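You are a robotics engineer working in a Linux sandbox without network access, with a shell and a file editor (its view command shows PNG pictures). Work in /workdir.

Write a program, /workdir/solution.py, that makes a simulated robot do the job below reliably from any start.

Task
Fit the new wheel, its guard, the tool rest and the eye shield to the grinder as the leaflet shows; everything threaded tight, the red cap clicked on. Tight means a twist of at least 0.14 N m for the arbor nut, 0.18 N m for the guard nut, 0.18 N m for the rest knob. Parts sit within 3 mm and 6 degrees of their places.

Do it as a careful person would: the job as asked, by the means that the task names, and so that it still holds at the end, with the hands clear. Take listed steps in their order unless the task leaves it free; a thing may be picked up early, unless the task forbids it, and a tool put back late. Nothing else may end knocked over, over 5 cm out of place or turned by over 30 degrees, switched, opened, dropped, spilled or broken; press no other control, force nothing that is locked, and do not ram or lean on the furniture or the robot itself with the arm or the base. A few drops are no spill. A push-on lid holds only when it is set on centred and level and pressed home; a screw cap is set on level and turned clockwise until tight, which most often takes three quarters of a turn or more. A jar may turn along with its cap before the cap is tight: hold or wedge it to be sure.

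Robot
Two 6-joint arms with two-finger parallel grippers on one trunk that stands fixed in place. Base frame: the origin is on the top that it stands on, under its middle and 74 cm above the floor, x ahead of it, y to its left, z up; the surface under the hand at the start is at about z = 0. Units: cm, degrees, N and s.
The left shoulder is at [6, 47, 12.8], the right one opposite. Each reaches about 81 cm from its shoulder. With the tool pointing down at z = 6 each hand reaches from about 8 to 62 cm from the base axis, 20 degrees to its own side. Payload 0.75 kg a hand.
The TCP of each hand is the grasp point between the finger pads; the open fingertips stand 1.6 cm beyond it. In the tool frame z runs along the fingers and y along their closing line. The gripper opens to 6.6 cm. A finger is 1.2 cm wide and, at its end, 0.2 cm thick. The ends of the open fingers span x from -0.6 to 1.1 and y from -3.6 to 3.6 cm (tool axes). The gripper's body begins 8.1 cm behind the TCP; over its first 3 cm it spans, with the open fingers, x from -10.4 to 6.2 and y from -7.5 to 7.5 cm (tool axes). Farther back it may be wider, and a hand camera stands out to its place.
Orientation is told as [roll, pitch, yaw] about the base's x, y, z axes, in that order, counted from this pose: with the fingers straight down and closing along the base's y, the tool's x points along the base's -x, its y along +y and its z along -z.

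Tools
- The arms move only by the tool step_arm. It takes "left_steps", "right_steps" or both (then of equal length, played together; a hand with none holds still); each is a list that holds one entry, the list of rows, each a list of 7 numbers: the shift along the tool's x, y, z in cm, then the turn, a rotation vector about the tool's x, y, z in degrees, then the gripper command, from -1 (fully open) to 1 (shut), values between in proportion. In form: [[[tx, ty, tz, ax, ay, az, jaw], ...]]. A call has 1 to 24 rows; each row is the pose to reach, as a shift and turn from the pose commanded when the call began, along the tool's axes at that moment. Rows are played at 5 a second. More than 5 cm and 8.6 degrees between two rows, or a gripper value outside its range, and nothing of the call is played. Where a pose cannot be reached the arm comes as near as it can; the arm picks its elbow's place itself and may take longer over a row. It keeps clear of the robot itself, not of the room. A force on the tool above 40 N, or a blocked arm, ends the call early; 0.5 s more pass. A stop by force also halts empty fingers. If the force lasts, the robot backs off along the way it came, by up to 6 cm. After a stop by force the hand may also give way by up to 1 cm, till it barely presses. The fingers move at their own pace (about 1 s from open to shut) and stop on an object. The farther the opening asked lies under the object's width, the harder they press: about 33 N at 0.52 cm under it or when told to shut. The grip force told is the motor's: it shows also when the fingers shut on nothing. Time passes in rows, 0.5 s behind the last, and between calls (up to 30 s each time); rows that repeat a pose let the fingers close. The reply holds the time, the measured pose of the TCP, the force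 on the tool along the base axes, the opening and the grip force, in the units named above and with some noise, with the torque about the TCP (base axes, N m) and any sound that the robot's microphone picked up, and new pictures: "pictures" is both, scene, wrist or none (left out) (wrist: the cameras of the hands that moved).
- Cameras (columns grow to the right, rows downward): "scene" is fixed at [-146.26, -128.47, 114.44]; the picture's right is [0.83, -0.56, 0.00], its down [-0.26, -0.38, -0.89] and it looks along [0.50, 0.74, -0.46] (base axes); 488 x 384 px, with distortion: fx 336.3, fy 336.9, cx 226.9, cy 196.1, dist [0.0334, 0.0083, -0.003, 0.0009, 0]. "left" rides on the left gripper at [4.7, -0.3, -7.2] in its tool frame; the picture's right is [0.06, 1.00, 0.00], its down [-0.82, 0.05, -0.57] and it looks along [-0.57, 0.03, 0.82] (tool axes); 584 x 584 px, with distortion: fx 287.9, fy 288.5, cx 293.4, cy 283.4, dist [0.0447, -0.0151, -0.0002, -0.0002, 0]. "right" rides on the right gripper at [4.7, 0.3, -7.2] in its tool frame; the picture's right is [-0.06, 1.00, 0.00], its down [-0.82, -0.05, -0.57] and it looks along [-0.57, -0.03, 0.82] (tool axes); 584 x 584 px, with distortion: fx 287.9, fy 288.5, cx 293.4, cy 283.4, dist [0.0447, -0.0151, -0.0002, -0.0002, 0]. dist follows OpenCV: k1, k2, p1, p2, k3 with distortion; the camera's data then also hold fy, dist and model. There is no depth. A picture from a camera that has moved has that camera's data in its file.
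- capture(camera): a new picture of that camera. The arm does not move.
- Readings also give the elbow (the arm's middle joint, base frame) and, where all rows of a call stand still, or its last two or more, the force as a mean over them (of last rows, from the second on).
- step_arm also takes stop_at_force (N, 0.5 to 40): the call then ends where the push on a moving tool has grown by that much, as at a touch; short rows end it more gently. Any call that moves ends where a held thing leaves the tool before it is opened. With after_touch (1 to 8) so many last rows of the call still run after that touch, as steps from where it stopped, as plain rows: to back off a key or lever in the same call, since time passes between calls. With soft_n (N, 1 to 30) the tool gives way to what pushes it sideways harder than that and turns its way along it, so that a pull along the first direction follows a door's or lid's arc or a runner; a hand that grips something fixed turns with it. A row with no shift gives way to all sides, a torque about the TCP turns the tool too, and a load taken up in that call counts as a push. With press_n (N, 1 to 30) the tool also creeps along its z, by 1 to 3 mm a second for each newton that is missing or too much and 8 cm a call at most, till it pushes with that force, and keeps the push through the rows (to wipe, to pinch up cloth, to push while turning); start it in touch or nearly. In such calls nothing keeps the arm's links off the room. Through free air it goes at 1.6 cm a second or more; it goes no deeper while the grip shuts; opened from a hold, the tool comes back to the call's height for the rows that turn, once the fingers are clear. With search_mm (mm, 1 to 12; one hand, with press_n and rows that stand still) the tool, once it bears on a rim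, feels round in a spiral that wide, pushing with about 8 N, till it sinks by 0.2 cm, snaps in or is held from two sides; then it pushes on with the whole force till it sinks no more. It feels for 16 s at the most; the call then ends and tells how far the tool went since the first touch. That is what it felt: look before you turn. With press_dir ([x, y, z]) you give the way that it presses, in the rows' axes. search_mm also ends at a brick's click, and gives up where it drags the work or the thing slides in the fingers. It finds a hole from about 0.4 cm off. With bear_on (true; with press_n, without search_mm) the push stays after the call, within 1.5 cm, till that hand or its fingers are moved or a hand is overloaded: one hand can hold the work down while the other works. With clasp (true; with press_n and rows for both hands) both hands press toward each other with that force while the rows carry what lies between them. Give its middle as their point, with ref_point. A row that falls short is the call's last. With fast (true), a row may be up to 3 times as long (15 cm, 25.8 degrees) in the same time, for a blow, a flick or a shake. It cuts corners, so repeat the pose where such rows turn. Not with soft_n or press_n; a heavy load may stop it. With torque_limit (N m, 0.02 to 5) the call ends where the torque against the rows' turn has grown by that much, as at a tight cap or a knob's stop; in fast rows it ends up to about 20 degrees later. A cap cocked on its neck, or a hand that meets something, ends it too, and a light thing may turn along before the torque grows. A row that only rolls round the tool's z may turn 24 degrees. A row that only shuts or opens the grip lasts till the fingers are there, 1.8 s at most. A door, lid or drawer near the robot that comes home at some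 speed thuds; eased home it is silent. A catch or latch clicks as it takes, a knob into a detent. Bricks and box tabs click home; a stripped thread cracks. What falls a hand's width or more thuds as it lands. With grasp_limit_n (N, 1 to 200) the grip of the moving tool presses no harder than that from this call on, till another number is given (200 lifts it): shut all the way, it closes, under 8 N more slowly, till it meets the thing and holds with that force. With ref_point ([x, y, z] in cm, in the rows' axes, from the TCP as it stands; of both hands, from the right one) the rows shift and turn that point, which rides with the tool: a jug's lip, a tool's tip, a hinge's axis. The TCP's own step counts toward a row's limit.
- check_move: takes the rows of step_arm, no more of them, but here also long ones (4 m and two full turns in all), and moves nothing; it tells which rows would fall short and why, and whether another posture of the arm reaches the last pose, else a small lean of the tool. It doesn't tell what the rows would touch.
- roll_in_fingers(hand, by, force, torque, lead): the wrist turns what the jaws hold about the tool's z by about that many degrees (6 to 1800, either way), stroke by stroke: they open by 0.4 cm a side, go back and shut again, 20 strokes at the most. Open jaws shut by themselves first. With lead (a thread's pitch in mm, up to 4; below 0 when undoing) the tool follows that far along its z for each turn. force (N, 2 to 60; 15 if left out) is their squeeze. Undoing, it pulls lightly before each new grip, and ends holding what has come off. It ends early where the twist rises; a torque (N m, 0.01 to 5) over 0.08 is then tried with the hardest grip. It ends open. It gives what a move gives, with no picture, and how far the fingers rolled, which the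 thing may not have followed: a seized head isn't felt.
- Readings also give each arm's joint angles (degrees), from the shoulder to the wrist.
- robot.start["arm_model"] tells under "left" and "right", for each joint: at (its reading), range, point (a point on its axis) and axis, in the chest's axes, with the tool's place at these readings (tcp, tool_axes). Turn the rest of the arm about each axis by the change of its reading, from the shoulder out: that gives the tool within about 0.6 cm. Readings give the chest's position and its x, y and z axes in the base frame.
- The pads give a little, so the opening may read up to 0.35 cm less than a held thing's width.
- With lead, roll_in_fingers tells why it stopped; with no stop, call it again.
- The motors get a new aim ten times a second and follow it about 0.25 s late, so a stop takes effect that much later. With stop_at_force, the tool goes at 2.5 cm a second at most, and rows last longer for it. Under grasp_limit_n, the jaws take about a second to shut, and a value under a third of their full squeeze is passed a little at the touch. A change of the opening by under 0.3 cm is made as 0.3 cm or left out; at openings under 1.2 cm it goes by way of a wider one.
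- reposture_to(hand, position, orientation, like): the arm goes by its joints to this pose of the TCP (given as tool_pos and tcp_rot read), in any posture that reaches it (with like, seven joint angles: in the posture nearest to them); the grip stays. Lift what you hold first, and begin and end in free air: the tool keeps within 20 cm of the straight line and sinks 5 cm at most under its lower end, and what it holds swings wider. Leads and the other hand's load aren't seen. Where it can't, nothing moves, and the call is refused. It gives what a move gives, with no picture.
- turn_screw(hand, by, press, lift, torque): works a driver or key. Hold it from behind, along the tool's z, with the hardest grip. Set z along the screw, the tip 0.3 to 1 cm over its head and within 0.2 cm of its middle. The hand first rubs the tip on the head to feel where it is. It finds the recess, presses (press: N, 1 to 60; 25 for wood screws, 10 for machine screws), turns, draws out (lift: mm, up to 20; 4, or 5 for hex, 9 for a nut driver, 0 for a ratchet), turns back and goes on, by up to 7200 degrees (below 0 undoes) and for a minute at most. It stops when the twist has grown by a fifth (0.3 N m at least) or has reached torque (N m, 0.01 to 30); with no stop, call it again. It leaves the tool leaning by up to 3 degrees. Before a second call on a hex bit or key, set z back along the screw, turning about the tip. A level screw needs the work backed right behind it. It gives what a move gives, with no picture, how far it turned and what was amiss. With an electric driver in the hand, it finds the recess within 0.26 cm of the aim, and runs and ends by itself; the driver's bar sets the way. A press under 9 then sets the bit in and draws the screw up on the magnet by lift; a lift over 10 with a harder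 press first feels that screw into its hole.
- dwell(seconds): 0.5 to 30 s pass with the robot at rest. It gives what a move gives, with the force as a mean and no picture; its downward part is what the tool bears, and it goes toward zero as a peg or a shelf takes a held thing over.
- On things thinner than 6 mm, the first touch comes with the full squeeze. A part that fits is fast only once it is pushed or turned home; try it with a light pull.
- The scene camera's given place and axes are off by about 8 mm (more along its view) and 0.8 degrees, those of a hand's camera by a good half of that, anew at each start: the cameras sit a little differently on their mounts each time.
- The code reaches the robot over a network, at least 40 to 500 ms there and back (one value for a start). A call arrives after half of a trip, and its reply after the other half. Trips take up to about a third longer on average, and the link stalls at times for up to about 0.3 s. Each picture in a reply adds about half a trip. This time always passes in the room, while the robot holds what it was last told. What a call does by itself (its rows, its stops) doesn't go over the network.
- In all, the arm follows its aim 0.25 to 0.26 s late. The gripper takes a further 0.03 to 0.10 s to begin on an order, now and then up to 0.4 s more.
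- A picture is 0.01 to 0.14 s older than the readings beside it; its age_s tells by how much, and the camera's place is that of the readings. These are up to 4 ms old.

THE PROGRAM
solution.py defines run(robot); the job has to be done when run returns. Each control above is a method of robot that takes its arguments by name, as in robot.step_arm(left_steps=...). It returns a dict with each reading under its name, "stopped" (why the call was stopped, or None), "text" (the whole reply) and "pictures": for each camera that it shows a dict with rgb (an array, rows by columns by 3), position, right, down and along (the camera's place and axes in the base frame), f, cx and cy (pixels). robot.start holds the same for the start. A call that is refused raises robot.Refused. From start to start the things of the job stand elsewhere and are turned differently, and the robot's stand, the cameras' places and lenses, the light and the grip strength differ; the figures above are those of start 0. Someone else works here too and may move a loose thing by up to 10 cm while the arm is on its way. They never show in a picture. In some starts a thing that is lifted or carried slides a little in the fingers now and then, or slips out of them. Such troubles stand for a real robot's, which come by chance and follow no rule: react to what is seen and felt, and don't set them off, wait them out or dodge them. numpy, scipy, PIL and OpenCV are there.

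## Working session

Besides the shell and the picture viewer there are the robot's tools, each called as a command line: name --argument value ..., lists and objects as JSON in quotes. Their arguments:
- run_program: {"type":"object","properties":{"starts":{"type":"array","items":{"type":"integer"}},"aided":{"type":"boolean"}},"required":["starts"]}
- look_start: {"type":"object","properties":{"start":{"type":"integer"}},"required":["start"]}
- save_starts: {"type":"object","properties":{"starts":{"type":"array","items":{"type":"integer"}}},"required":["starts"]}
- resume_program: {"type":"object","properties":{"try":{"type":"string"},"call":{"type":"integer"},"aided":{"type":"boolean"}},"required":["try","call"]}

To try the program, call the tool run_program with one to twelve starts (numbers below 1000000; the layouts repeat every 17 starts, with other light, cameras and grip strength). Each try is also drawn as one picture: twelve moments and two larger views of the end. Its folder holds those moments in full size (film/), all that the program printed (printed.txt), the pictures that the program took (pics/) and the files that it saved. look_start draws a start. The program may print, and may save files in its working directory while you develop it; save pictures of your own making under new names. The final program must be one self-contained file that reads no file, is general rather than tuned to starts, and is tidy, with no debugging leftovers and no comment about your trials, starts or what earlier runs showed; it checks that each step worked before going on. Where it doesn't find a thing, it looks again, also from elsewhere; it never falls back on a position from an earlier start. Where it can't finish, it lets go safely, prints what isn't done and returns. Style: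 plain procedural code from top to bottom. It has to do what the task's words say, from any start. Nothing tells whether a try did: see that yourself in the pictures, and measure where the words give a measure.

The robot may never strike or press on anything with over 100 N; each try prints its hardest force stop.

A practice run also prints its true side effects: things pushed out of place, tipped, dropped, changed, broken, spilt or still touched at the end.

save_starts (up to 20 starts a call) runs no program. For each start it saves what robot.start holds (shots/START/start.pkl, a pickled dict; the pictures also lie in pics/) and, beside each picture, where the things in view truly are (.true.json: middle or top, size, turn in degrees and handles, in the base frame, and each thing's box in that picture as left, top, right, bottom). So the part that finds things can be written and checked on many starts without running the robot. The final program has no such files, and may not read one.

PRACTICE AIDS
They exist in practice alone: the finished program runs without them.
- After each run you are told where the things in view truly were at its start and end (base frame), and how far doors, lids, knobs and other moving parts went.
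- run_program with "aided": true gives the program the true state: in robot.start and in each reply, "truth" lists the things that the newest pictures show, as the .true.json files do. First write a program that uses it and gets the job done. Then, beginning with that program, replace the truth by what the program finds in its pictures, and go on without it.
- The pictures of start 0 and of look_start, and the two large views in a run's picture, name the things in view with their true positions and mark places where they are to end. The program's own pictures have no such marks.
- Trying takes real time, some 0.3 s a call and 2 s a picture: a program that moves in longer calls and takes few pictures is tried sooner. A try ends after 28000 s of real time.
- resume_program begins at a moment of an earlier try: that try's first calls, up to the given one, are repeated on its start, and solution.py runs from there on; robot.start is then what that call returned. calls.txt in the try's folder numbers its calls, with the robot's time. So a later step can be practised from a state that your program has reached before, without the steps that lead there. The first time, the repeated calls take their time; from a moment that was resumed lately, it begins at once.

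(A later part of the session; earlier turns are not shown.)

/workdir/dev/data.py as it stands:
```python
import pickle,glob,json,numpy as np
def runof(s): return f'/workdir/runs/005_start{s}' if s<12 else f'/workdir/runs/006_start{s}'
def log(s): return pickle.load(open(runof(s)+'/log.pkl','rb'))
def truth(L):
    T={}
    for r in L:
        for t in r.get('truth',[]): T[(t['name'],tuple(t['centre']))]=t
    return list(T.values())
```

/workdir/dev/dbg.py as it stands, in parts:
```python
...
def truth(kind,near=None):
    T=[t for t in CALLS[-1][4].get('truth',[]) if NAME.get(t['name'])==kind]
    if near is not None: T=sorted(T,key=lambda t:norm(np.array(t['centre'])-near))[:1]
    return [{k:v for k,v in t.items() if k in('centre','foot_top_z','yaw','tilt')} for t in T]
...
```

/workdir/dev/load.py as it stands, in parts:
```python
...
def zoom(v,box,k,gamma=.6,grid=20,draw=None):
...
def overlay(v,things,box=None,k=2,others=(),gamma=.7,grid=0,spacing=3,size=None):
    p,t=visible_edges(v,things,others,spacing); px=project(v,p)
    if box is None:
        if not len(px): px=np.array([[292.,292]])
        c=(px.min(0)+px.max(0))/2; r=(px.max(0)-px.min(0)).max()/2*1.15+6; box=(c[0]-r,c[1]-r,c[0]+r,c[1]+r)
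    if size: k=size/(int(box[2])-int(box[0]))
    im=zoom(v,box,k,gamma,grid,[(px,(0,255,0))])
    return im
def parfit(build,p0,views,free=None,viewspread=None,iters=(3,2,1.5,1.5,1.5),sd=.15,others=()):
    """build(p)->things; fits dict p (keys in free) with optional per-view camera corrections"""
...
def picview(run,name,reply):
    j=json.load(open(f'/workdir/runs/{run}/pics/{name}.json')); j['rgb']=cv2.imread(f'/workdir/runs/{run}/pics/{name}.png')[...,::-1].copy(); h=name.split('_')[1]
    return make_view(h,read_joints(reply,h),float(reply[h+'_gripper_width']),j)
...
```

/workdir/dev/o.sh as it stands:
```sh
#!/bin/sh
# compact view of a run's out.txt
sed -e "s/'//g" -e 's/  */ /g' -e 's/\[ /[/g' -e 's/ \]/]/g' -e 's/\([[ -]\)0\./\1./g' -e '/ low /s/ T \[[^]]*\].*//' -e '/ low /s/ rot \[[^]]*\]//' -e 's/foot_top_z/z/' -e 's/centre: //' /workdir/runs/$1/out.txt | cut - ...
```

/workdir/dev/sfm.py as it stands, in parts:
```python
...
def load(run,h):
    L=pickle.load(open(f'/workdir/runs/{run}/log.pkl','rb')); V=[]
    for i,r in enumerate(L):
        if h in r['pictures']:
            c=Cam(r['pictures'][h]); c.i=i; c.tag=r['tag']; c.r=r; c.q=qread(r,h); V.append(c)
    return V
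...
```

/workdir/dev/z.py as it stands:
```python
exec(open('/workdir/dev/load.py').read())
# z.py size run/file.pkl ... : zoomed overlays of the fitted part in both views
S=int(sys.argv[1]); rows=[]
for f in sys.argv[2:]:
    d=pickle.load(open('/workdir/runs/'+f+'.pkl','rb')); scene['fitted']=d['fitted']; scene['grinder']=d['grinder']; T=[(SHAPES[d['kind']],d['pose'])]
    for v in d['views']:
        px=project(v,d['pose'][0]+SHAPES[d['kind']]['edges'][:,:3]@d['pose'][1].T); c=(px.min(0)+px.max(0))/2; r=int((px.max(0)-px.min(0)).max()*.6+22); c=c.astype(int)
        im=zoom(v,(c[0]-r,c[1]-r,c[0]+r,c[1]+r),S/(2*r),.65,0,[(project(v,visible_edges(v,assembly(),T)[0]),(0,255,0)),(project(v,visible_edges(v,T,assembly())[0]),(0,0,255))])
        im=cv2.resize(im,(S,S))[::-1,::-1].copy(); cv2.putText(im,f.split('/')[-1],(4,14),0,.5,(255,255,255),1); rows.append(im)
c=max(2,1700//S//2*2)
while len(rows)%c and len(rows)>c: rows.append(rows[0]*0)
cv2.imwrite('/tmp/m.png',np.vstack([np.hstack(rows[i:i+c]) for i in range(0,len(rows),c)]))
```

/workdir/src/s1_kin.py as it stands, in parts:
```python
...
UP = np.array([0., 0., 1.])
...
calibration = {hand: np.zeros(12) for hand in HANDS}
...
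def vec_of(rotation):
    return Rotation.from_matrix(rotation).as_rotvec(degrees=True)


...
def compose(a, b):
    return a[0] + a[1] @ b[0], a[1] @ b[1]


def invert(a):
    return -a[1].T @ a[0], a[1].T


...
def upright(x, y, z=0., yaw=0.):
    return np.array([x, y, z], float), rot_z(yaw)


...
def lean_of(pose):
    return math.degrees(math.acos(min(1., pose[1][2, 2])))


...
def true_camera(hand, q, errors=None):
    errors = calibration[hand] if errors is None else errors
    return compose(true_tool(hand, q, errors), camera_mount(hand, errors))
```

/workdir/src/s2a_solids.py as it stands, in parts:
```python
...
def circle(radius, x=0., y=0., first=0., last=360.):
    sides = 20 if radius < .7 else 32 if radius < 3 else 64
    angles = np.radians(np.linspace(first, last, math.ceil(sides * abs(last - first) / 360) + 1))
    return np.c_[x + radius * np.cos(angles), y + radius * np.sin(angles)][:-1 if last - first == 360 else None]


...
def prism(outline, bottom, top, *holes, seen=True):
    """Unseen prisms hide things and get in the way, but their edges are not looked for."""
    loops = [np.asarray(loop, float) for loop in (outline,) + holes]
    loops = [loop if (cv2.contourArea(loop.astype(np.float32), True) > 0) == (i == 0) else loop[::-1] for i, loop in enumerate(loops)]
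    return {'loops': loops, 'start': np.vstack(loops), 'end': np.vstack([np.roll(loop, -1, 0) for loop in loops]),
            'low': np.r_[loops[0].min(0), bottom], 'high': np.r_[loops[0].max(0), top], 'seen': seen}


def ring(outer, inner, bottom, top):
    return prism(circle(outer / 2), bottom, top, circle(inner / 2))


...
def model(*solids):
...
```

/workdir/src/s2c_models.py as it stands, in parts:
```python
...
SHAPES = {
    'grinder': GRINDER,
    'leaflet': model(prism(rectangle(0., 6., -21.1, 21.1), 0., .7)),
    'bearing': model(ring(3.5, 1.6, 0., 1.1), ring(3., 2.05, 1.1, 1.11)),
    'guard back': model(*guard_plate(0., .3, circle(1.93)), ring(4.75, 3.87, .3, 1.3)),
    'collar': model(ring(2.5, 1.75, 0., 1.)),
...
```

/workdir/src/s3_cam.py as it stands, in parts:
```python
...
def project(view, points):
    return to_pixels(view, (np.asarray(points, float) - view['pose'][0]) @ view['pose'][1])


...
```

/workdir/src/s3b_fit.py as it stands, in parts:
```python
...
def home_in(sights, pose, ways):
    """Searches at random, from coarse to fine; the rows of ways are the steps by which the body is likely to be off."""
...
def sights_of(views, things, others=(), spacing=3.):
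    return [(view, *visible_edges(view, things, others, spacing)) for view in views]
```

```bash
cd /workdir && rm -f /tmp/m.png && python dev/z.py 420 015_start1/aim245 015_start1/aim130 015_start1/aim155 015_start1/aim276 015_start1/aim211 015_start1/seen260; ls runs/015_start1 | tr '\n' ' '; cat /tmp/a7.py
```

```text
after0.pkl after1.pkl after2.pkl after3.pkl after4.pkl after5.pkl after6.pkl aim027.pkl aim027_0.jpg aim027_1.jpg aim029.pkl aim029_0.jpg aim029_1.jpg aim072.pkl aim072_0.jpg aim072_1.jpg aim074.pkl aim074_0.jpg aim074_1.jpg aim100.pkl aim100_0.jpg aim100_1.jpg aim102.pkl aim102_0.jpg aim102_1.jpg aim128.pkl aim128_0.jpg aim128_1.jpg aim130.pkl aim130_0.jpg aim130_1.jpg aim153.pkl aim153_0.jpg aim153_1.jpg aim155.pkl aim155_0.jpg aim155_1.jpg aim157.pkl aim157_0.jpg aim157_1.jpg aim209.pkl aim209_0.jpg aim209_1.jpg aim211.pkl aim211_0.jpg aim211_1.jpg aim237.pkl aim237_0.jpg aim237_1.jpg aim239.pkl aim239_0.jpg aim239_1.jpg aim241.pkl aim241_0.jpg aim241_1.jpg aim243.pkl aim243_0.jpg aim243_1.jpg aim245.pkl aim245_0.jpg aim245_1.jpg aim274.pkl aim274_0.jpg aim274_1.jpg aim276.pkl aim276_0.jpg aim276_1.jpg aimed7.pkl calls.pkl calls.txt film film.png out.txt pick022.pkl pick022_0.jpg pick054.pkl pick054_0.jpg pick066.pkl pick066_0.jpg pick095.pkl pick095_0.jpg pick123.pkl pick123_0.jpg pick148.pkl pick148_0.jpg pick175.pkl pick175_0.jpg pick190.pkl pick190_0.jpg pick204.pkl pick204_0.jpg pick232.pkl pick232_0.jpg pick268.pkl pick268_0.jpg pics printed.txt search197.pkl search59.pkl seat7.pkl seen047.pkl seen047_0.jpg seen047_1.jpg seen087.pkl seen087_0.jpg seen087_1.jpg seen116.pkl seen116_0.jpg seen116_1.jpg seen141.pkl seen141_0.jpg seen141_1.jpg seen168.pkl seen168_0.jpg seen168_1.jpg seen225.pkl seen225_0.jpg seen225_1.jpg seen260.pkl seen260_0.jpg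 seen260_1.jpg solution.py state.pkl survey.pkl touch.pkl exec(open('/workdir/dev/load.py').read())
D=[]
for r in ('014_start1','015_start0','015_start1','015_start3','015_start5'):
  C=pickle.load(open(f'runs/{r}/calls.pkl','rb')); last={}
  for n,c in enumerate(C):
    x=c[4]
    if c[0]!='step_arm': continue
    for h in HANDS:
        q=read_joints(x,h); cq=inverse(h,c[3][h])
        if h in c[2] and h in last and not x.get('stopped'):
            D.append(dict(r=r,n=n+1,h=h,q=q,dq=q-last[h][0],dc=cq-last[h][1],lag=cq-q,F=np.array(x[h+'_wrist_force']),T=np.array(x[h+'_ft_torque']),hold=x[h+'_finger_force']>10 and x[h+'_gripper_width']>.1,w=x[h+'_gripper_width']))
        last[h]=q,cq
pickle.dump(D,open('/tmp/D.pkl','wb')); print(len(D))
def geo(d):
    e,w,t=arm_points(d['h'],d['q']); u=rot_z(d['q'][0])[:,0]; s=SHOULDER[d['h']]; return (e-s)@u,(w-e)@u,(t[0]-w)@u
for i in range(6):
    S=[d for d in D if .2<abs(d['dq'][i])<12 and np.abs(d['dq']).max()<15 and abs(d['w']-5.1)>.1]
    y=np.array([d['lag'][i] for d in S]); sg=np.sign([d['dq'][i] for d in S]); G=np.array([geo(d) for d in S])/30
    A=np.c_[sg,np.ones(len(S)),G,sg*G.sum(1)] if i in(1,2,4) else np.c_[sg,np.ones(len(S))]
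    w=np.ones(len(S))
    for _ in range(10): k=np.linalg.lstsq(A*w[:,None],y*w,rcond=None)[0]; e=y-A@k; w=1/np.sqrt(1+(e/.2)**2)
    print(i,len(S),k,'mad',1.48*np.median(np.abs(e)),{r[-6:]+h[0]:round(float(np.median(ee)),2) for r in sorted({d['r'] for d in S}) for h in HANDS if len(ee:=[x*g for x,g,d in zip(e,sg,S) if d['r']==r and d['h']==h])>8})
    # with force
    S=D; y=np.array([d['lag'][i] for d in S]); G=np.array([geo(d) for d in S])/30
    X=np.array([np.r_[jacobian(d['h'],d['q'])[:3].T@d['F']*.573,jacobian(d['h'],d['q'])[3:].T@d['T']][[i,6+i]] for d in S]); A=np.c_[X,np.ones(len(S)),G]; w=np.ones(len(S))
    for _ in range(10): k=np.linalg.lstsq(A*w[:,None],y*w,rcond=None)[0]; e=y-A@k; w=1/np.sqrt(1+(e/.2)**2)
    print('   F',k,'mad',1.48*np.median(np.abs(e)),'of',y.std())
for d in D:
    if d['r']=='015_start3' and 57<=d['n']<=68 or d['r']=='015_start0' and 62<=d['n']<=75: print(d['n'],d['h'][0],'q',d['q'][1:3].round(0),'dq',d['dq'][[1,2,4]],'dc',d['dc'][[1,2,4]],'lag',d['lag'][[1,2,4]],sag(d['h'],d['q'])[1].round(2),d['F'])
```

View /workdir/start0/pics/000_scene.png

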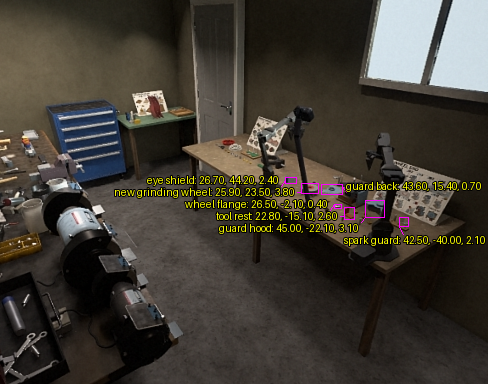

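View /tmp/m.png

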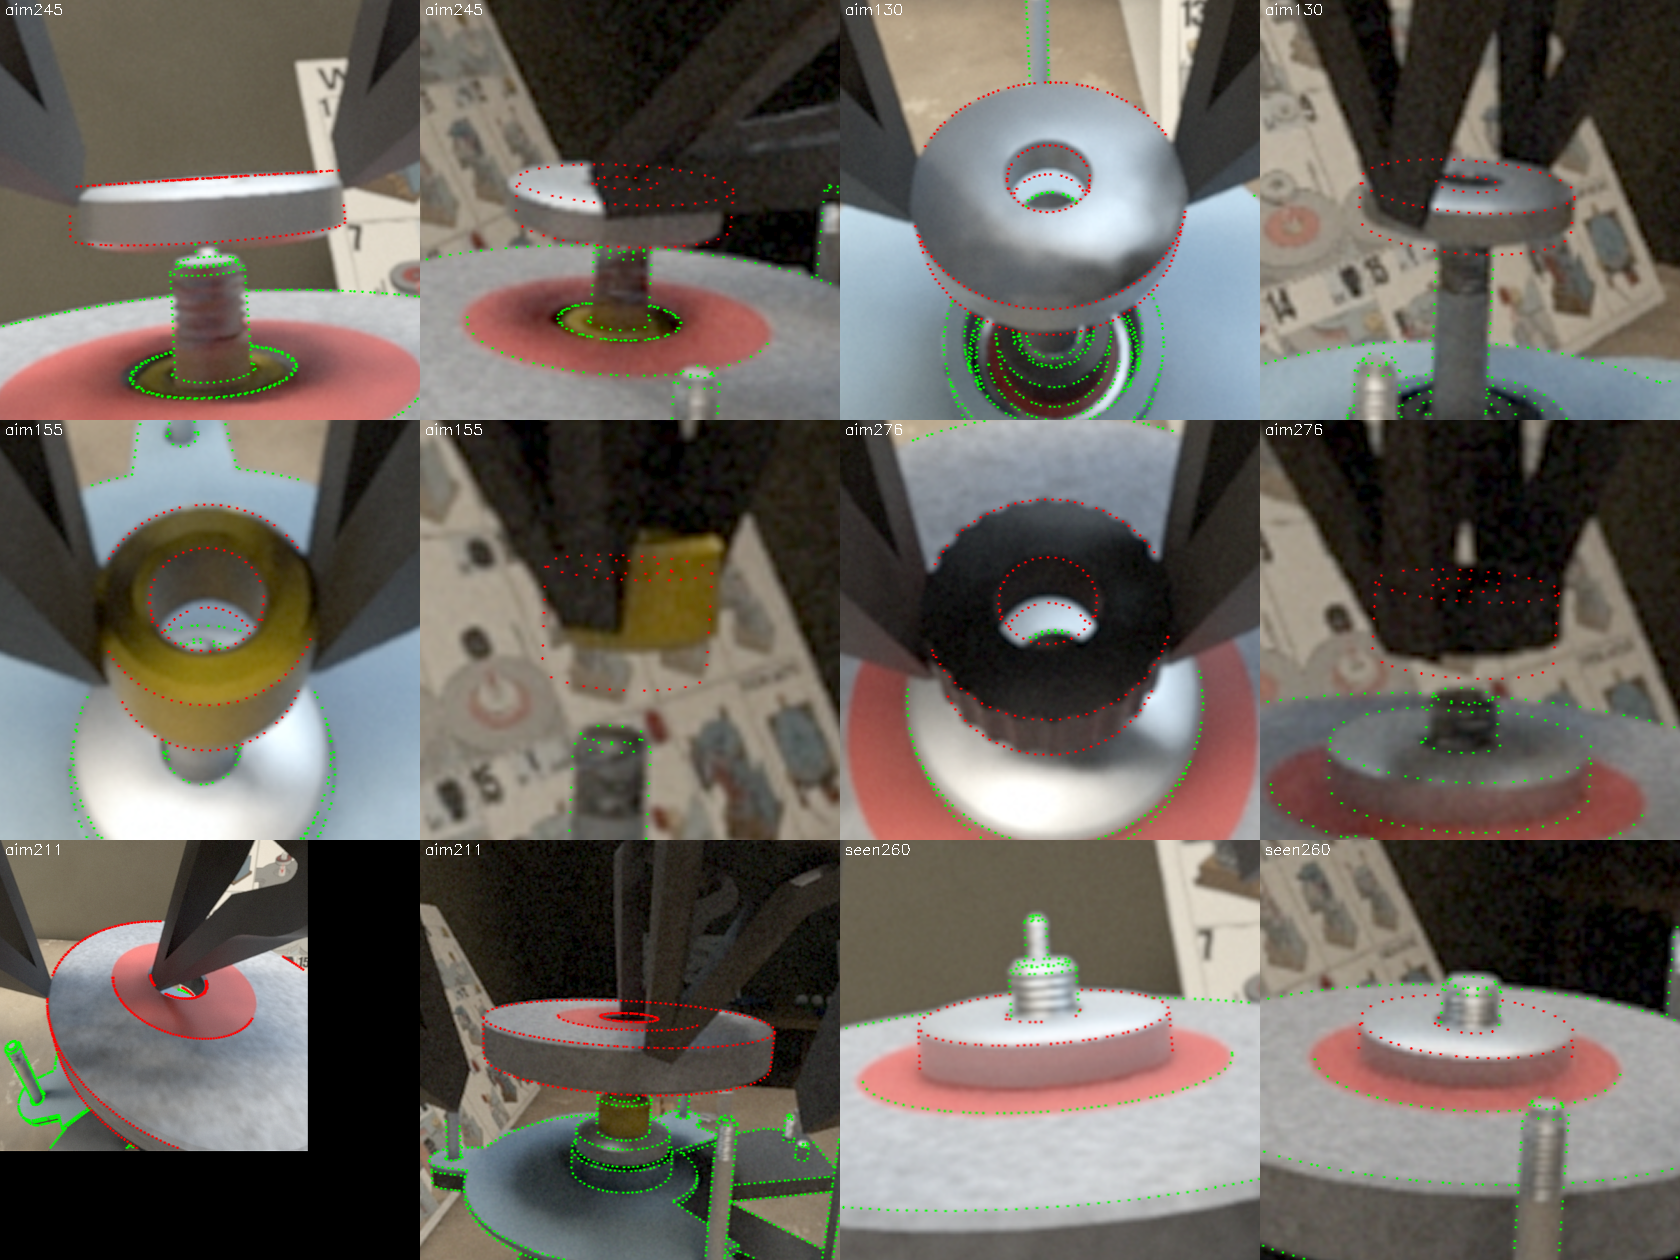

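```bash
cd /workdir && cat > /tmp/a8.py <<'E'
exec(open('/workdir/dev/load.py').read())
for r in ('015_start1','015_start0','015_start3','015_start5','014_start1'):
  for f in sorted(glob.glob(f'runs/{r}/aim???.pkl')+glob.glob(f'runs/{r}/seen???.pkl'),key=lambda f:f[-7:]):
    d=pickle.load(open(f,'rb')); calibration.update(d['cal']); top=d['grinder'][0]+18*UP; s=''
    for v in d['views']:
        c=true_camera(v['hand'],v['q']); m=compose(v['pose'],invert(c))
        s+=f" {v['hand'][0]} {compose(m,(top,np.eye(3)))[0]-top} {vec_of(m[1])} tilt {180-lean_of(v['tool']):.0f}"
    print(r[-1],f.split('/')[-1][:-4],d['kind'][:7].ljust(7),s)
E
python /tmp/a8.py | sed -e 's/  */ /g' -e 's/\[ /[/g' -e 's/ \]/]/g' -e 's/\([[ -]\)0\./\1./g'
```

```text
1 aim027 bearing r [.03 -.02 .01] [.01 -.06 .12] tilt 30 l [.02 -.2 .01] [-.07 .23 .07] tilt 42
1 aim029 bearing r [.02 -.04 .01] [.02 .11 .13] tilt 32 l [.02 -.19 .02] [-.08 .22 .06] tilt 43
1 seen047 bearing r [.02 . .] [-.03 .12 -.06] tilt 33 l [.02 -.18 .01] [-. .19 .04] tilt 43
1 aim072 guard b r [.08 -. .11] [.05 .19 -.02] tilt 20 l [-.02 -.18 .02] [-.08 .19 .07] tilt 42
1 aim074 guard b r [.04 .01 .05] [.01 .27 -.09] tilt 20 l [-. -.17 .05] [-.16 .18 .07] tilt 42
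1 seen087 guard b r [.08 -.01 .07] [.02 .3 -.07] tilt 18 l [-.03 -.2 -.01] [-.05 .19 .01] tilt 42
1 aim100 collar r [.04 -. .06] [.12 .2 -.03] tilt 10 l [.03 -.16 -.] [-.04 .26 -.08] tilt 43
1 aim102 collar r [.03 . .07] [.12 .13 .02] tilt 11 l [.02 -.16 -.] [-.06 .32 -.07] tilt 43
1 seen116 collar r [.02 .01 .07] [-.08 .06 -.11] tilt 12 l [.04 -.17 .02] [-.09 .23 -.08] tilt 42
1 aim128 flange r [.02 . .04] [-.09 -.09 .14] tilt 11 l [.01 -.18 .03] [-.08 .21 -.] tilt 42
1 aim130 flange r [-.01 . .05] [-.13 -.02 .15] tilt 12 l [-. -.18 .02] [-.05 .21 -.02] tilt 43
1 seen141 flange r [-.01 -. .05] [-.12 -.01 .11] tilt 9 l [.01 -.19 .04] [-.09 .18 .] tilt 43
1 aim153 bush r [.01 .03 .06] [-.19 . .08] tilt 0 l [-.03 -.17 .01] [-.05 .21 -.03] tilt 43
1 aim155 bush r [. .03 .05] [-.21 .05 .09] tilt 3 l [.01 -.18 .03] [-.09 .19 .] tilt 43
1 aim157 bush r [-. .02 .08] [-.17 . .1] tilt 3 l [.01 -.17 .03] [-.08 .18 .01] tilt 43
1 seen168 bush r [. .03 .07] [-.15 -.01 .04] tilt 3 l [. -.17 .04] [-.07 .18 .02] tilt 43
1 aim209 wheel r [.02 . .03] [-.1 . .16] tilt 20 l [-.08 -.15 .06] [-. .07 .01] tilt 42
1 aim211 wheel r [.02 -.02 .02] [-.07 -.05 .07] tilt 19 l [-.07 -.15 .03] [-.01 .12 .01] tilt 42
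1 seen225 wheel r [.02 .01 .04] [-.2 -.06 -.05] tilt 19 l [-.08 -.14 .06] [-.02 .13 -.01] tilt 42
1 aim237 flange r [.02 -.06 .09] [.23 .06 .52] tilt 30 l [-.04 -.17 .05] [-.11 .12 .02] tilt 42
1 aim239 flange r [.05 -.04 .04] [.15 -.04 .33] tilt 41 l [-.04 -.16 .04] [-.19 .12 .06] tilt 43
1 aim241 flange r [.04 -.09 .05] [-. .29 .26] tilt 59 l [-.02 -.16 .03] [-.09 .11 .06] tilt 43
1 aim243 flange r [.1 .02 -.02] [.25 .12 .02] tilt 65 l [-.03 -.15 .03] [-.09 .12 .05] tilt 43
1 aim245 flange r [.1 -.02 -.02] [.25 .16 -.08] tilt 64 l [-.03 -.15 .04] [-.15 .13 .05] tilt 43
1 seen260 flange r [.04 -.03 -.02] [.07 -.23 -.05] tilt 65 l [-.04 -.14 .04] [-.15 .16 .03] tilt 43
1 aim274 arbor n r [-.01 -.01 .09] [.08 -.1 .11] tilt 0 l [. -.16 .05] [-.16 .2 .] tilt 42
1 aim276 arbor n r [. .01 .09] [.08 -.13 .12] tilt 0 l [. -.15 .03] [-.11 .21 .02] tilt 42Traceback (most recent call last):
  File "/tmp/a8.py", line 4, in <module>
    d=pickle.load(open(f,'rb')); calibration.update(d['cal']); top=d['grinder'][0]+18*UP; s=''
                                                                   ~^^^^^^^^^^^
KeyError: 'grinder'
```

```bash
cd /workdir && cat > dev/zr.py <<'E'
exec(open('/workdir/dev/load.py').read())
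# zr.py size run/file:view ... raw zooms
S=int(sys.argv[1]); rows=[]
for f in sys.argv[2:]:
    f,i=f.split(':'); d=pickle.load(open('/workdir/runs/'+f+'.pkl','rb')); v=d['views'][int(i)]
    px=project(v,d['pose'][0]+SHAPES[d['kind']]['edges'][:,:3]@d['pose'][1].T); c=(px.min(0)+px.max(0))/2; r=int((px.max(0)-px.min(0)).max()*.55+10); c=c.astype(int)
    im=cv2.resize(zoom(v,(c[0]-r,c[1]-r,c[0]+r,c[1]+r),S/(2*r),.55,0),(S,S))[::-1,::-1].copy(); cv2.putText(im,f.split('/')[-1],(4,14),0,.5,(255,255,255),1); rows.append(im)
c=1700//S
while len(rows)%c and len(rows)>c: rows.append(rows[0]*0)
cv2.imwrite('/tmp/m.png',np.vstack([np.hstack(rows[i:i+c]) for i in range(0,len(rows),c)]))
E
rm -f /tmp/m.png; R=015_start1; python dev/zr.py 330 $R/pick148:0 $R/aim157:0 $R/aim157:1 $R/seen168:0 $R/seen168:1 $R/pick268:0 $R/aim274:0 $R/aim274:1 $R/pick123:0 $R/seen141:1 $R/pick095:0 $R/aim102:0 $R/aim102:1 $R/aim029:0 $R/aim029:1
python - <<'E'
import pickle
T=pickle.load(open('/workdir/dev/truth.pkl','rb'))
seen=set()
for t in T[1]:
    if t['name'] not in seen: seen.add(t['name']); print(t['name'],{k:v for k,v in t.items() if k in('size','foot_top_z','handles')})
E
```

```text
guard back {'size': [16.9, 14.6, 1.3], 'foot_top_z': [0.0, 1.3]}
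wheel flange {'size': [4.4, 4.4, 0.8], 'foot_top_z': [0.0, 0.8]}
wheel bush {'size': [2.5, 2.5, 1.6], 'foot_top_z': [0.0, 1.6]}
new grinding wheel {'size': [12.5, 12.5, 1.6], 'foot_top_z': [3.0, 4.6]}
guard sleeve {'size': [1.3, 1.3, 4.5], 'foot_top_z': [0.0, 4.5]}
guard hood {'size': [16.9, 14.6, 6.1], 'foot_top_z': [0.0, 6.1]}
spark guard {'size': [3.6, 3.6, 4.2], 'foot_top_z': [0.0, 4.2]}
eye shield {'size': [5.6, 6.5, 4.8], 'foot_top_z': [0.0, 4.8]}
arbor nut {'size': [3.0, 3.0, 1.2], 'foot_top_z': [0.0, 1.2]}
guard nut {'size': [2.6, 2.6, 1.6], 'foot_top_z': [0.0, 1.6]}
rest knob {'size': [3.0, 3.0, 2.5], 'foot_top_z': [0.0, 2.5]}
swivel head {'size': [7.5, 8.1, 6.6], 'foot_top_z': [0.0, 6.6]}
peg board {'size': [12.0, 3.6, 2.8], 'foot_top_z': [0.0, 2.8]}
motor bearing {'size': [3.5, 3.5, 1.1], 'foot_top_z': [0.0, 1.1]}
shaft collar {'size': [2.5, 2.5, 1.0], 'foot_top_z': [0.0, 1.0]}
tool rest {'size': [5.7, 4.3, 5.2], 'foot_top_z': [0.0, 5.2]}
post cap {'size': [1.7, 1.7, 1.4], 'foot_top_z': [0.0, 1.4]}
```

View /tmp/m.png

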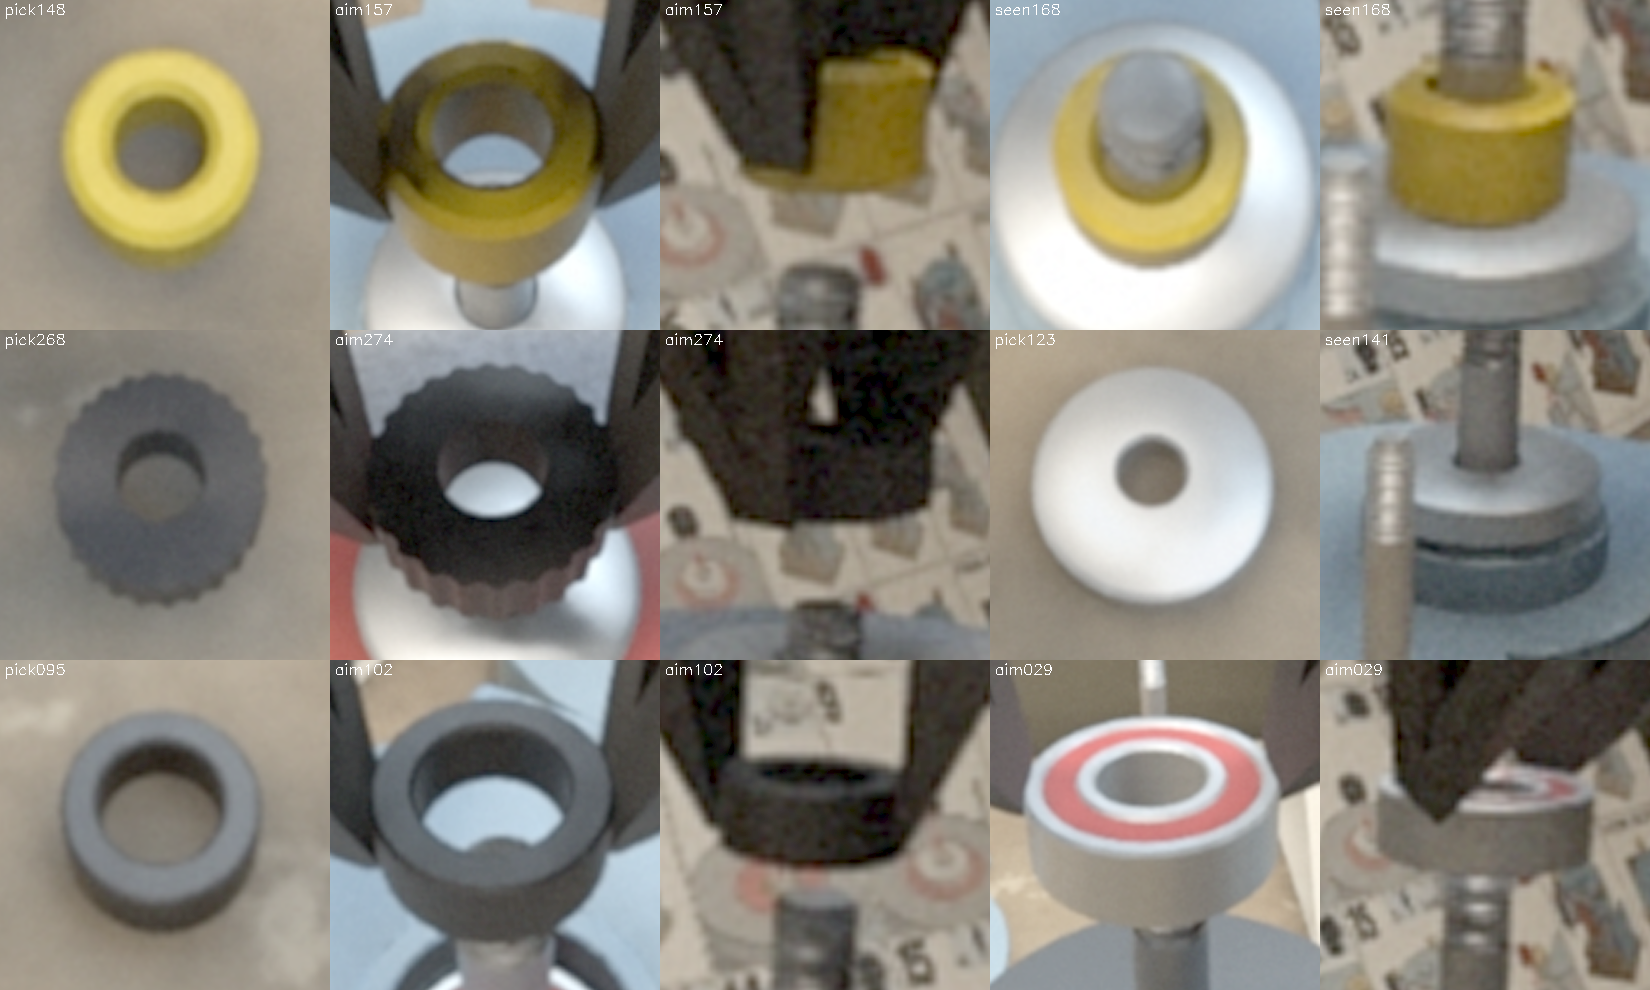

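```bash
cd /workdir && cat > dev/fit_close.py <<'E'
exec(open('/workdir/dev/load.py').read())
def localviews(specs,shape):
    V=[]
    for f in specs:
        f,i=f.split(':'); d=pickle.load(open('/workdir/runs/'+f+'.pkl','rb')); v=dict(d['views'][int(i)])
        pose=home_in(sights_of([v],[(shape,d['pose'])]),d['pose'],np.diag([.2,.2,.3,1,1,0])[:5])
        v['pose']=compose(invert(pose),v['pose']); v['tool']=compose(invert(pose),v['tool']); V.append(v)
    return V
def fit(build,p0,specs,free=None,**k):
    V=localviews(specs,build(p0)); b=lambda p:[(build(p),upright(0,0))]
    p=parfit(b,p0,V,free,[.15,.15,.15,.3,.3,.3],iters=(3,2.5,2,1.5,1.5,1.5),**k)
    return [cv2.resize(overlay(v,b(p),size=280),(280,280))[::-1,::-1] for v in V]
def show(ims,c=6):
    ims=list(ims)
    while len(ims)%c: ims.append(ims[0]*0)
    cv2.imwrite('/tmp/m.png',np.vstack([np.hstack(ims[i:i+c]) for i in range(0,len(ims),c)]))
E
cat > /tmp/f1.py <<'E'
exec(open('/workdir/dev/fit_close.py').read())
R='015_start1/'; I=[]
I+=fit(lambda p:model(ring(2.5,p['i'],0,p['h']),ring(p['o2'],p['i2'],1.58,1.6)),dict(i=1.3,h=1.45,o2=2.2,i2=1.55),[R+'pick148:0',R+'aim157:0',R+'aim153:0',R+'seen168:1'])
I+=fit(lambda p:model(ring(2.5,p['i'],0,p['h']),ring(2.5,p['i2'],p['h'],1.)),dict(i=1.6,h=.9,i2=1.8),[R+'pick095:0',R+'aim102:0'])
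I+=fit(lambda p:model(ring(p['o'],p['i'],0,1.2)),dict(i=1.2,o=2.92),[R+'pick268:0',R+'aim274:0'])
I+=fit(lambda p:model(ring(4.4,p['i'],0,p['h'])),dict(i=1.3,h=.8),[R+'pick123:0',R+'aim130:0',R+'pick232:0'])
I+=fit(lambda p:model(ring(3.5,p['i'],0,p['h']),ring(p['o2'],p['i2'],1.09,1.1)),dict(i=1.6,h=1.05,o2=3.,i2=2.05),[R+'pick022:0',R+'aim029:0',R+'aim027:0'])
show(I)
E
rm -f /tmp/m.png; python /tmp/f1.py
```

```text
agree 0.603 i=1.32 h=1.36 o2=2.23 i2=1.52
agree 0.77 i=1.73 h=1.00 i2=1.73
agree 0.628 i=1.30 o=2.92
agree 0.63 i=1.32 h=0.66
agree 0.716 i=1.58 h=1.10 o2=3.05 i2=2.07
```

View /tmp/m.png

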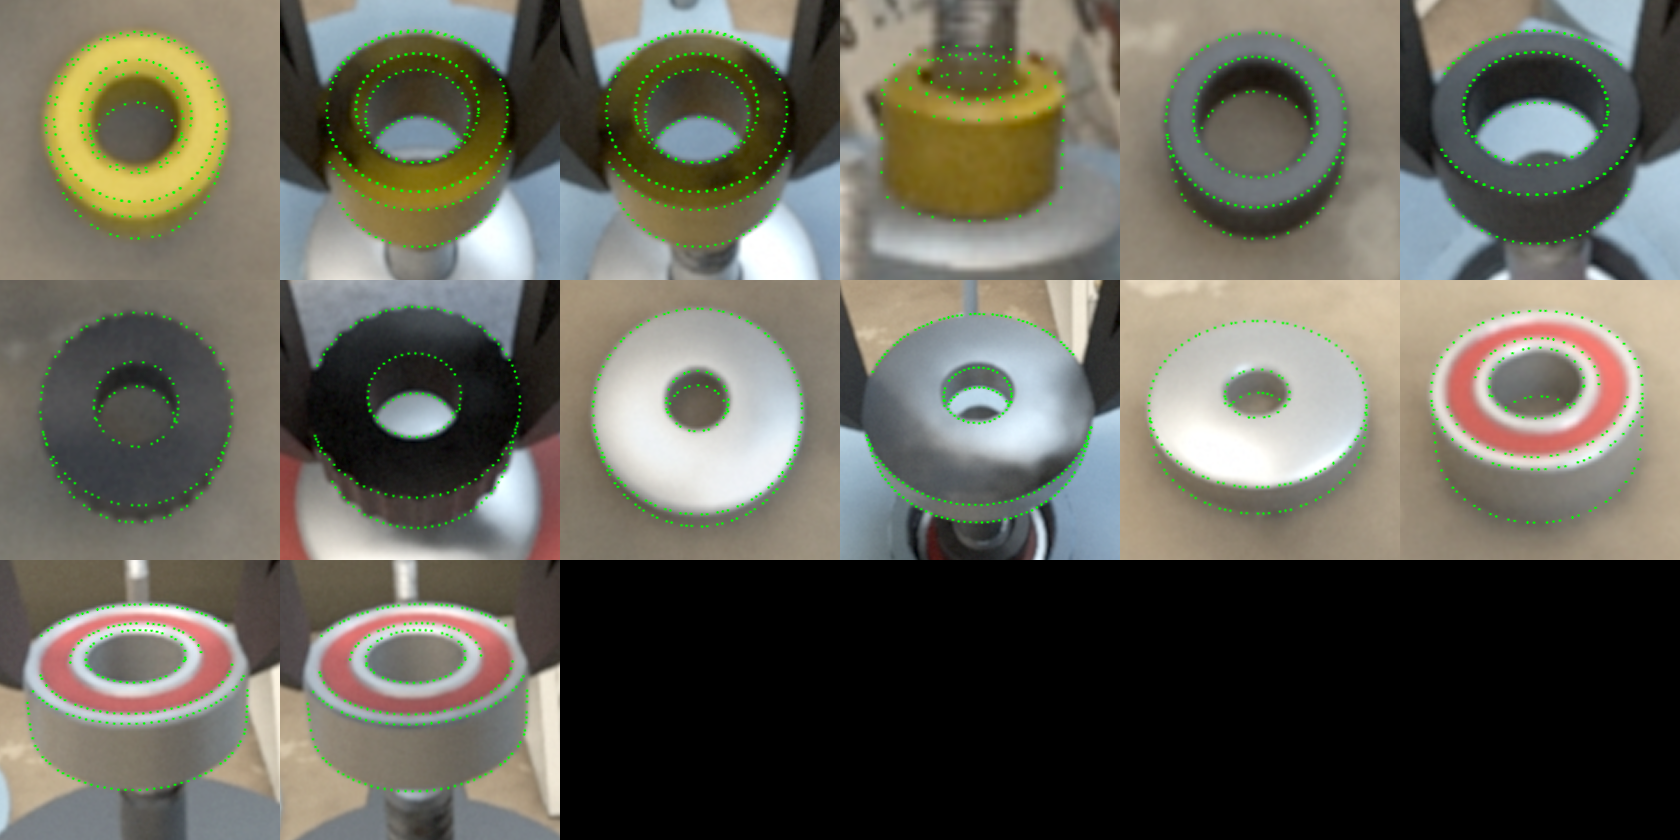

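```bash
cd /workdir && cat > /tmp/f1.py <<'E'
exec(open('/workdir/dev/fit_close.py').read())
R='015_start1/'; I=[]
I+=fit(lambda p:model(ring(4.4,p['i'],0,p['h']),ring(1.5,p['i'],p['h'],.8),prism(circle(1.1),p['h'],.8,circle(.7),seen=False)),dict(i=1.32,h=.58),[R+'pick123:0',R+'aim130:0',R+'pick232:0',R+'aim245:0'])
E
python /tmp/f1.py; dev/o.sh 015_start1 150 | awk '$1>=125 && $1<=226' | grep -v fits; dev/o.sh 015_start3 170 | awk '$1>=50' | grep -v fits; sed -i "s/'015_start0',//" /tmp/a7.py; python /tmp/a7.py | head -13 | grep -v '  F'
```

```text
agree 0.57 i=1.38 h=0.60
128 measured .59 [.11 -. -.03] rot [.4 1.8 -.] [{[40.4, -21.9, 19.5], yaw: 48.0, tilt: 0, z: [19.1, 20.0]}]
128 aim 1.2 [.1 .03 5.23] rot [.3 1.7 -.1] F [6.5 5.4 2.1] T [-.06 .22 .02] w 4.23 g 21.9
130 measured .55 [-.01 .01 -.05] rot [-.3 -2.6 .] [{[40.3, -22.0, 18.6], yaw: 48.0, tilt: 2, z: [18.1, 19.1]}]
130 aim .55 [.01 .04 4.25] rot [-.3 -2.3 .] F [7.2 5.9 1.9] T [-.08 .21 -.05] w 4.23 g 21.4
130 aimed True
131 low 18.0 [-.13 -.12 4.38] F [-6.7 -5.7 -4.1]
132 low 17.75 [.05 .02 3.85] F [-1.7 -.6 .4]
133 low 17.5 [.05 .02 3.71] F [2.6 .7 1.9]
134 low 17.25 [.05 .06 3.45] F [1.2 1. 2.1]
135 low 15.75 [.03 .05 1.94] F [.7 .7 1.9]
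136 low 14.26 [.05 .06 .49] F [1.5 1.1 3.5]
137 low 14.01 [.07 .04 .14] F [-.2 .3 1.5]
138 low 13.76 [.06 .01 -.09] F [.7 1.5 6.6]
138 lowered True
141 seen .57 [.07 .03 -.09] rot [-.6 -.1 .] [{[40.3, -22.0, 14.3], yaw: 48.0, tilt: 0, z: [13.9, 14.7]}]
141 dumped after3
141 ===== 4 bush .0 right .0 [23.23 -20.83 -.] lean [-. -.] yaw .0 None .7 853
149 picked [23.27 -20.87 -.] lean [-. .] yaw 120.0 .57 F [-.2 . -5.2] T [.16 -.17 .03] w 2.3 g 22.2 [.03 . -.05] rot [.1 -. -.4]
153 measured .67 [.31 .03 -.39] rot [-.2 -2.6 -.] [{[40.4, -21.9, 20.1], yaw: -43.0, tilt: 0, z: [19.3, 20.8]}]
153 aim 1.2 [.35 .09 4.13] rot [-.1 -2.7 -.] F [1.8 .8 3.8] T [-.08 .13 .01] w 2.3 g 22.2
155 measured .66 [. . -.] rot [-. -.3 -.] [{[40.1, -22.1, 20.1], yaw: -43.0, tilt: 3, z: [19.3, 21.0]}]
155 aim 1.2 [-.09 -.12 4.17] rot [-. .1 -.] F [-7.9 -4.1 -4.8] T [.07 -.19 -.01] w 2.3 g 21.6
157 measured .67 [-. -.01 .01] rot [-. -. -.] [{[40.2, -22.0, 19.9], yaw: -43.0, tilt: 3, z: [19.0, 20.8]}]
157 aim .55 [.13 .01 3.95] rot [.3 -.3 -.1] F [1.4 .7 2.9] T [-.12 .1 .01] w 2.3 g 22.5
157 aimed True
158 low 18.45 [.07 .01 3.7] F [1.7 1.2 3.3]
159 low 18.2 [-.06 .01 3.22] F [2.3 1.2 3.2]
160 low 17.95 [-.04 .02 3.05] F [2.6 1.4 4.]
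161 low 17.7 [-. -.01 2.74] F [2.7 2.9 3.]
162 low 16.2 [.19 -.02 1.49] F [6.1 3.6 4.1]
163 low 15.16 [.16 -. .46] F [3.9 1.1 4.2]
164 low 14.91 [.15 -. .12] F [4.7 1.1 3.2]
165 low 14.66 [.16 .03 -.05] F [4.4 1.8 4.]
165 lowered True
168 seen .7 [-.01 .02 -.17] rot [-.1 .2 .] [{[40.3, -22.0, 15.5], yaw: -44.0, tilt: 0, z: [14.7, 16.3]}]
168 dumped after4
168 ===== 5 wheel 5.41 left 10.0 [49.49 13.03 3.] lean [-. .] yaw -.0 True 1.3 985
176 picked [49.46 13.09 3.] lean [-. .] yaw -.0 .71 F [-.2 1. -8.8] T [.09 -.15 -.05] w 5.08 g 22.3 [.02 . -.05] rot [.1 .1 -.1]
179 low .45 [-.03 .07 .28] F [-.4 2.5 -2.8]
180 low .2 [-.05 .11 .04] F [-.5 2.4 -1.5]
181 low -.05 [-.01 -.09 .03] F [.7 -1.4 2.5]
183 put True
183 ===== 5 wheel 2.91 right 20.0 [25.99 1.91 .] lean [. .] yaw .0 None .6 1052
191 ! step_arm stopped in row 8 (right hand): the held thing left the tool; the commanded pose is now the measured one
191 LOST right [24.53 5.37 4.09]
191 not picked .46964236432050155
197 search wheel [24.53 5.37] 3 [([24.94 1.49 -.] lean [-. -.] yaw .0, .82)]
197 ===== 5 wheel 2.91 right 20.0 [24.94 1.49 -.] lean [-. -.] yaw .0 None .7 1125
205 picked [24.88 1.46 -.] lean [. -.] yaw 12.0 .48 F [.3 -.9 -8.8] T [.31 -.04 .04] w 5.11 g 21.5 [.13 . .04] rot [.2 . -.1]
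209 measured .64 [.09 -.01 .] rot [.1 -.8 -.] [{[40.4, -21.8, 19.7], yaw: -116.0, tilt: 1, z: [18.8, 20.6]}]
209 aim 1.2 [.08 .11 4.22] rot [. -.6 -.1] F [8. 6.1 -1.2] T [.04 .21 .] w 5.11 g 21.4
211 measured .63 [.03 .01 -.05] rot [.2 -.2 -.] [{[40.3, -22.0, 19.2], yaw: -116.0, tilt: 0, z: [18.4, 20.1]}]
211 aim .55 [-.03 -.05 3.72] rot [.4 -.2 -.4] F [5.8 5. -1.] T [. .13 -.03] w 5.11 g 21.9
211 aimed True
212 low 18.27 [-.09 -.05 3.64] F [-1.4 -1.3 -3.7]
213 low 18.02 [-.01 -.05 3.3] F [1.2 .9 -.6]
214 low 17.77 [-.1 .12 3.06] F [1.1 1. .]
215 low 17.52 [-.02 -.04 2.56] F [-2.3 -1.7 -3.]
216 low 17.01 [-.04 -.03 2.28] F [1.1 1.3 .1]
217 low 16.76 [-.03 -.02 1.91] F [2.1 1. -.3]
218 low 16.51 [-.12 .1 1.75] F [1.3 .7 -.7]
219 low 16.26 [-. -.02 1.45] F [.8 .5 -.4]
220 low 16.01 [-.04 -.05 1.26] F [. -.2 .2]
221 low 15.76 [-.11 .05 1.07] F [.5 . .4]
222 low 15.51 [-.01 .04 .77] F [-.3 1.7 -.1]
222 lowered True
225 seen .65 [.05 .06 -.07] rot [-.4 -.2 .] [{[40.3, -21.9, 15.5], yaw: -116.0, tilt: 0, z: [14.7, 16.3]}]
225 dumped after5
225 ===== 6 flange 1.87 right 30.0 [34.5 15.5 -.] lean [. -.] yaw .0 None .3 1255
57 picked [38.96 18.61 -.] lean [. -.] yaw -35.3 .54 F [-.4 -.3 -5.7] T [-.06 -.09 .07] w 4.7 g 22.9 [.01 -. -.06] rot [.1 .1 -.2]
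61 measured .63 [.03 -. .02] rot [-.2 .2 -.] [{[42.3, -2.1, 19.2], yaw: -89.0, tilt: 1, z: [18.5, 20.0]}]
61 aim 1.2 [.22 -.05 6.11] rot [.4 .5 .1] F [10.6 -12. 3.9] T [.17 .07 -.01] w 4.7 g 22.8
63 measured .64 [.02 -.01 .01] rot [-. . .] [{[42.1, -2.0, 19.1], yaw: -89.0, tilt: 0, z: [18.4, 19.9]}]
63 aim .55 [. .04 5.99] rot [.2 .4 -.1] F [10.5 -11.2 2.] T [.17 .07 -.06] w 4.7 g 23.0
63 aimed True
64 low 18.34 [.06 -.01 5.68] F [11.2 -9.7 4.3]
65 low 18.09 [-.06 .09 5.67] F [-2.1 2.8 -4.8]
66 low 17.84 [.08 -.02 5.23] F [7. -8.7 2.4]
67 low 16.34 [.06 -.09 4.48] F [9.1 -8.8 8.]
68 low 14.84 [.09 -.2 4.32] F [7.5 -4.9 15.6]
69 wiggle [.08 .1 4.89] rot [-.4 -1.2 -.2] F [-3.3 3.5 -5.9] T [-.16 .01 -.12] w 4.7 g 23.0
70 low 15.84 [.13 -.05 4.33] F [7.6 -6.1 12.]
71 wiggle [.06 .1 4.73] rot [-.5 -1.1 -.1] F [-4.4 4.9 -6.5] T [-.11 -.13 -.02] w 4.7 g 22.8
72 low 15.68 [.13 -.01 4.36] F [2. -1.5 3.6]
72 lowered False
72 dumped stuck
74 measured .49 [-.13 -.06 -.19] rot [11.2 .3 1.2] [{[42.2, -2.1, 17.4], yaw: -90.0, tilt: 11, z: [15.2, 19.6]}]
487
0 96 [0.12 0.02] mad 0.08805393273198514 {'start1r': 0.01}
1 153 [ 0.38  0.65 -0.89 -1.54 -0.55  0.47] mad 0.1723609332737994 {'start1r': 0.02, 'start3l': -0.12, 'start5l': -0.02}
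2 226 [ 0.66 -0.92 -0.06  0.68 -0.11 -0.12] mad 0.21115780762943676 {'start1r': -0.01, 'start3l': 0.0, 'start3r': -0.03, 'start5l': -0.05}
3 149 [ 0.08 -0.1 ] mad 0.21337122088949265 {'start1r': 0.01, 'start3l': -0.04, 'start5l': 0.05}
4 242 [ 0.41  0.56 -0.05 -0.58 -0.22 -0.15] mad 0.21822872491596226 {'start1r': -0.02, 'start3l': -0.01, 'start3r': 0.02, 'start5l': 0.11}
5 160 [0.11 0.04] mad 0.22806671441632143 {'start1r': 0.03, 'start3l': -0.2, 'start5l': -0.1}
```

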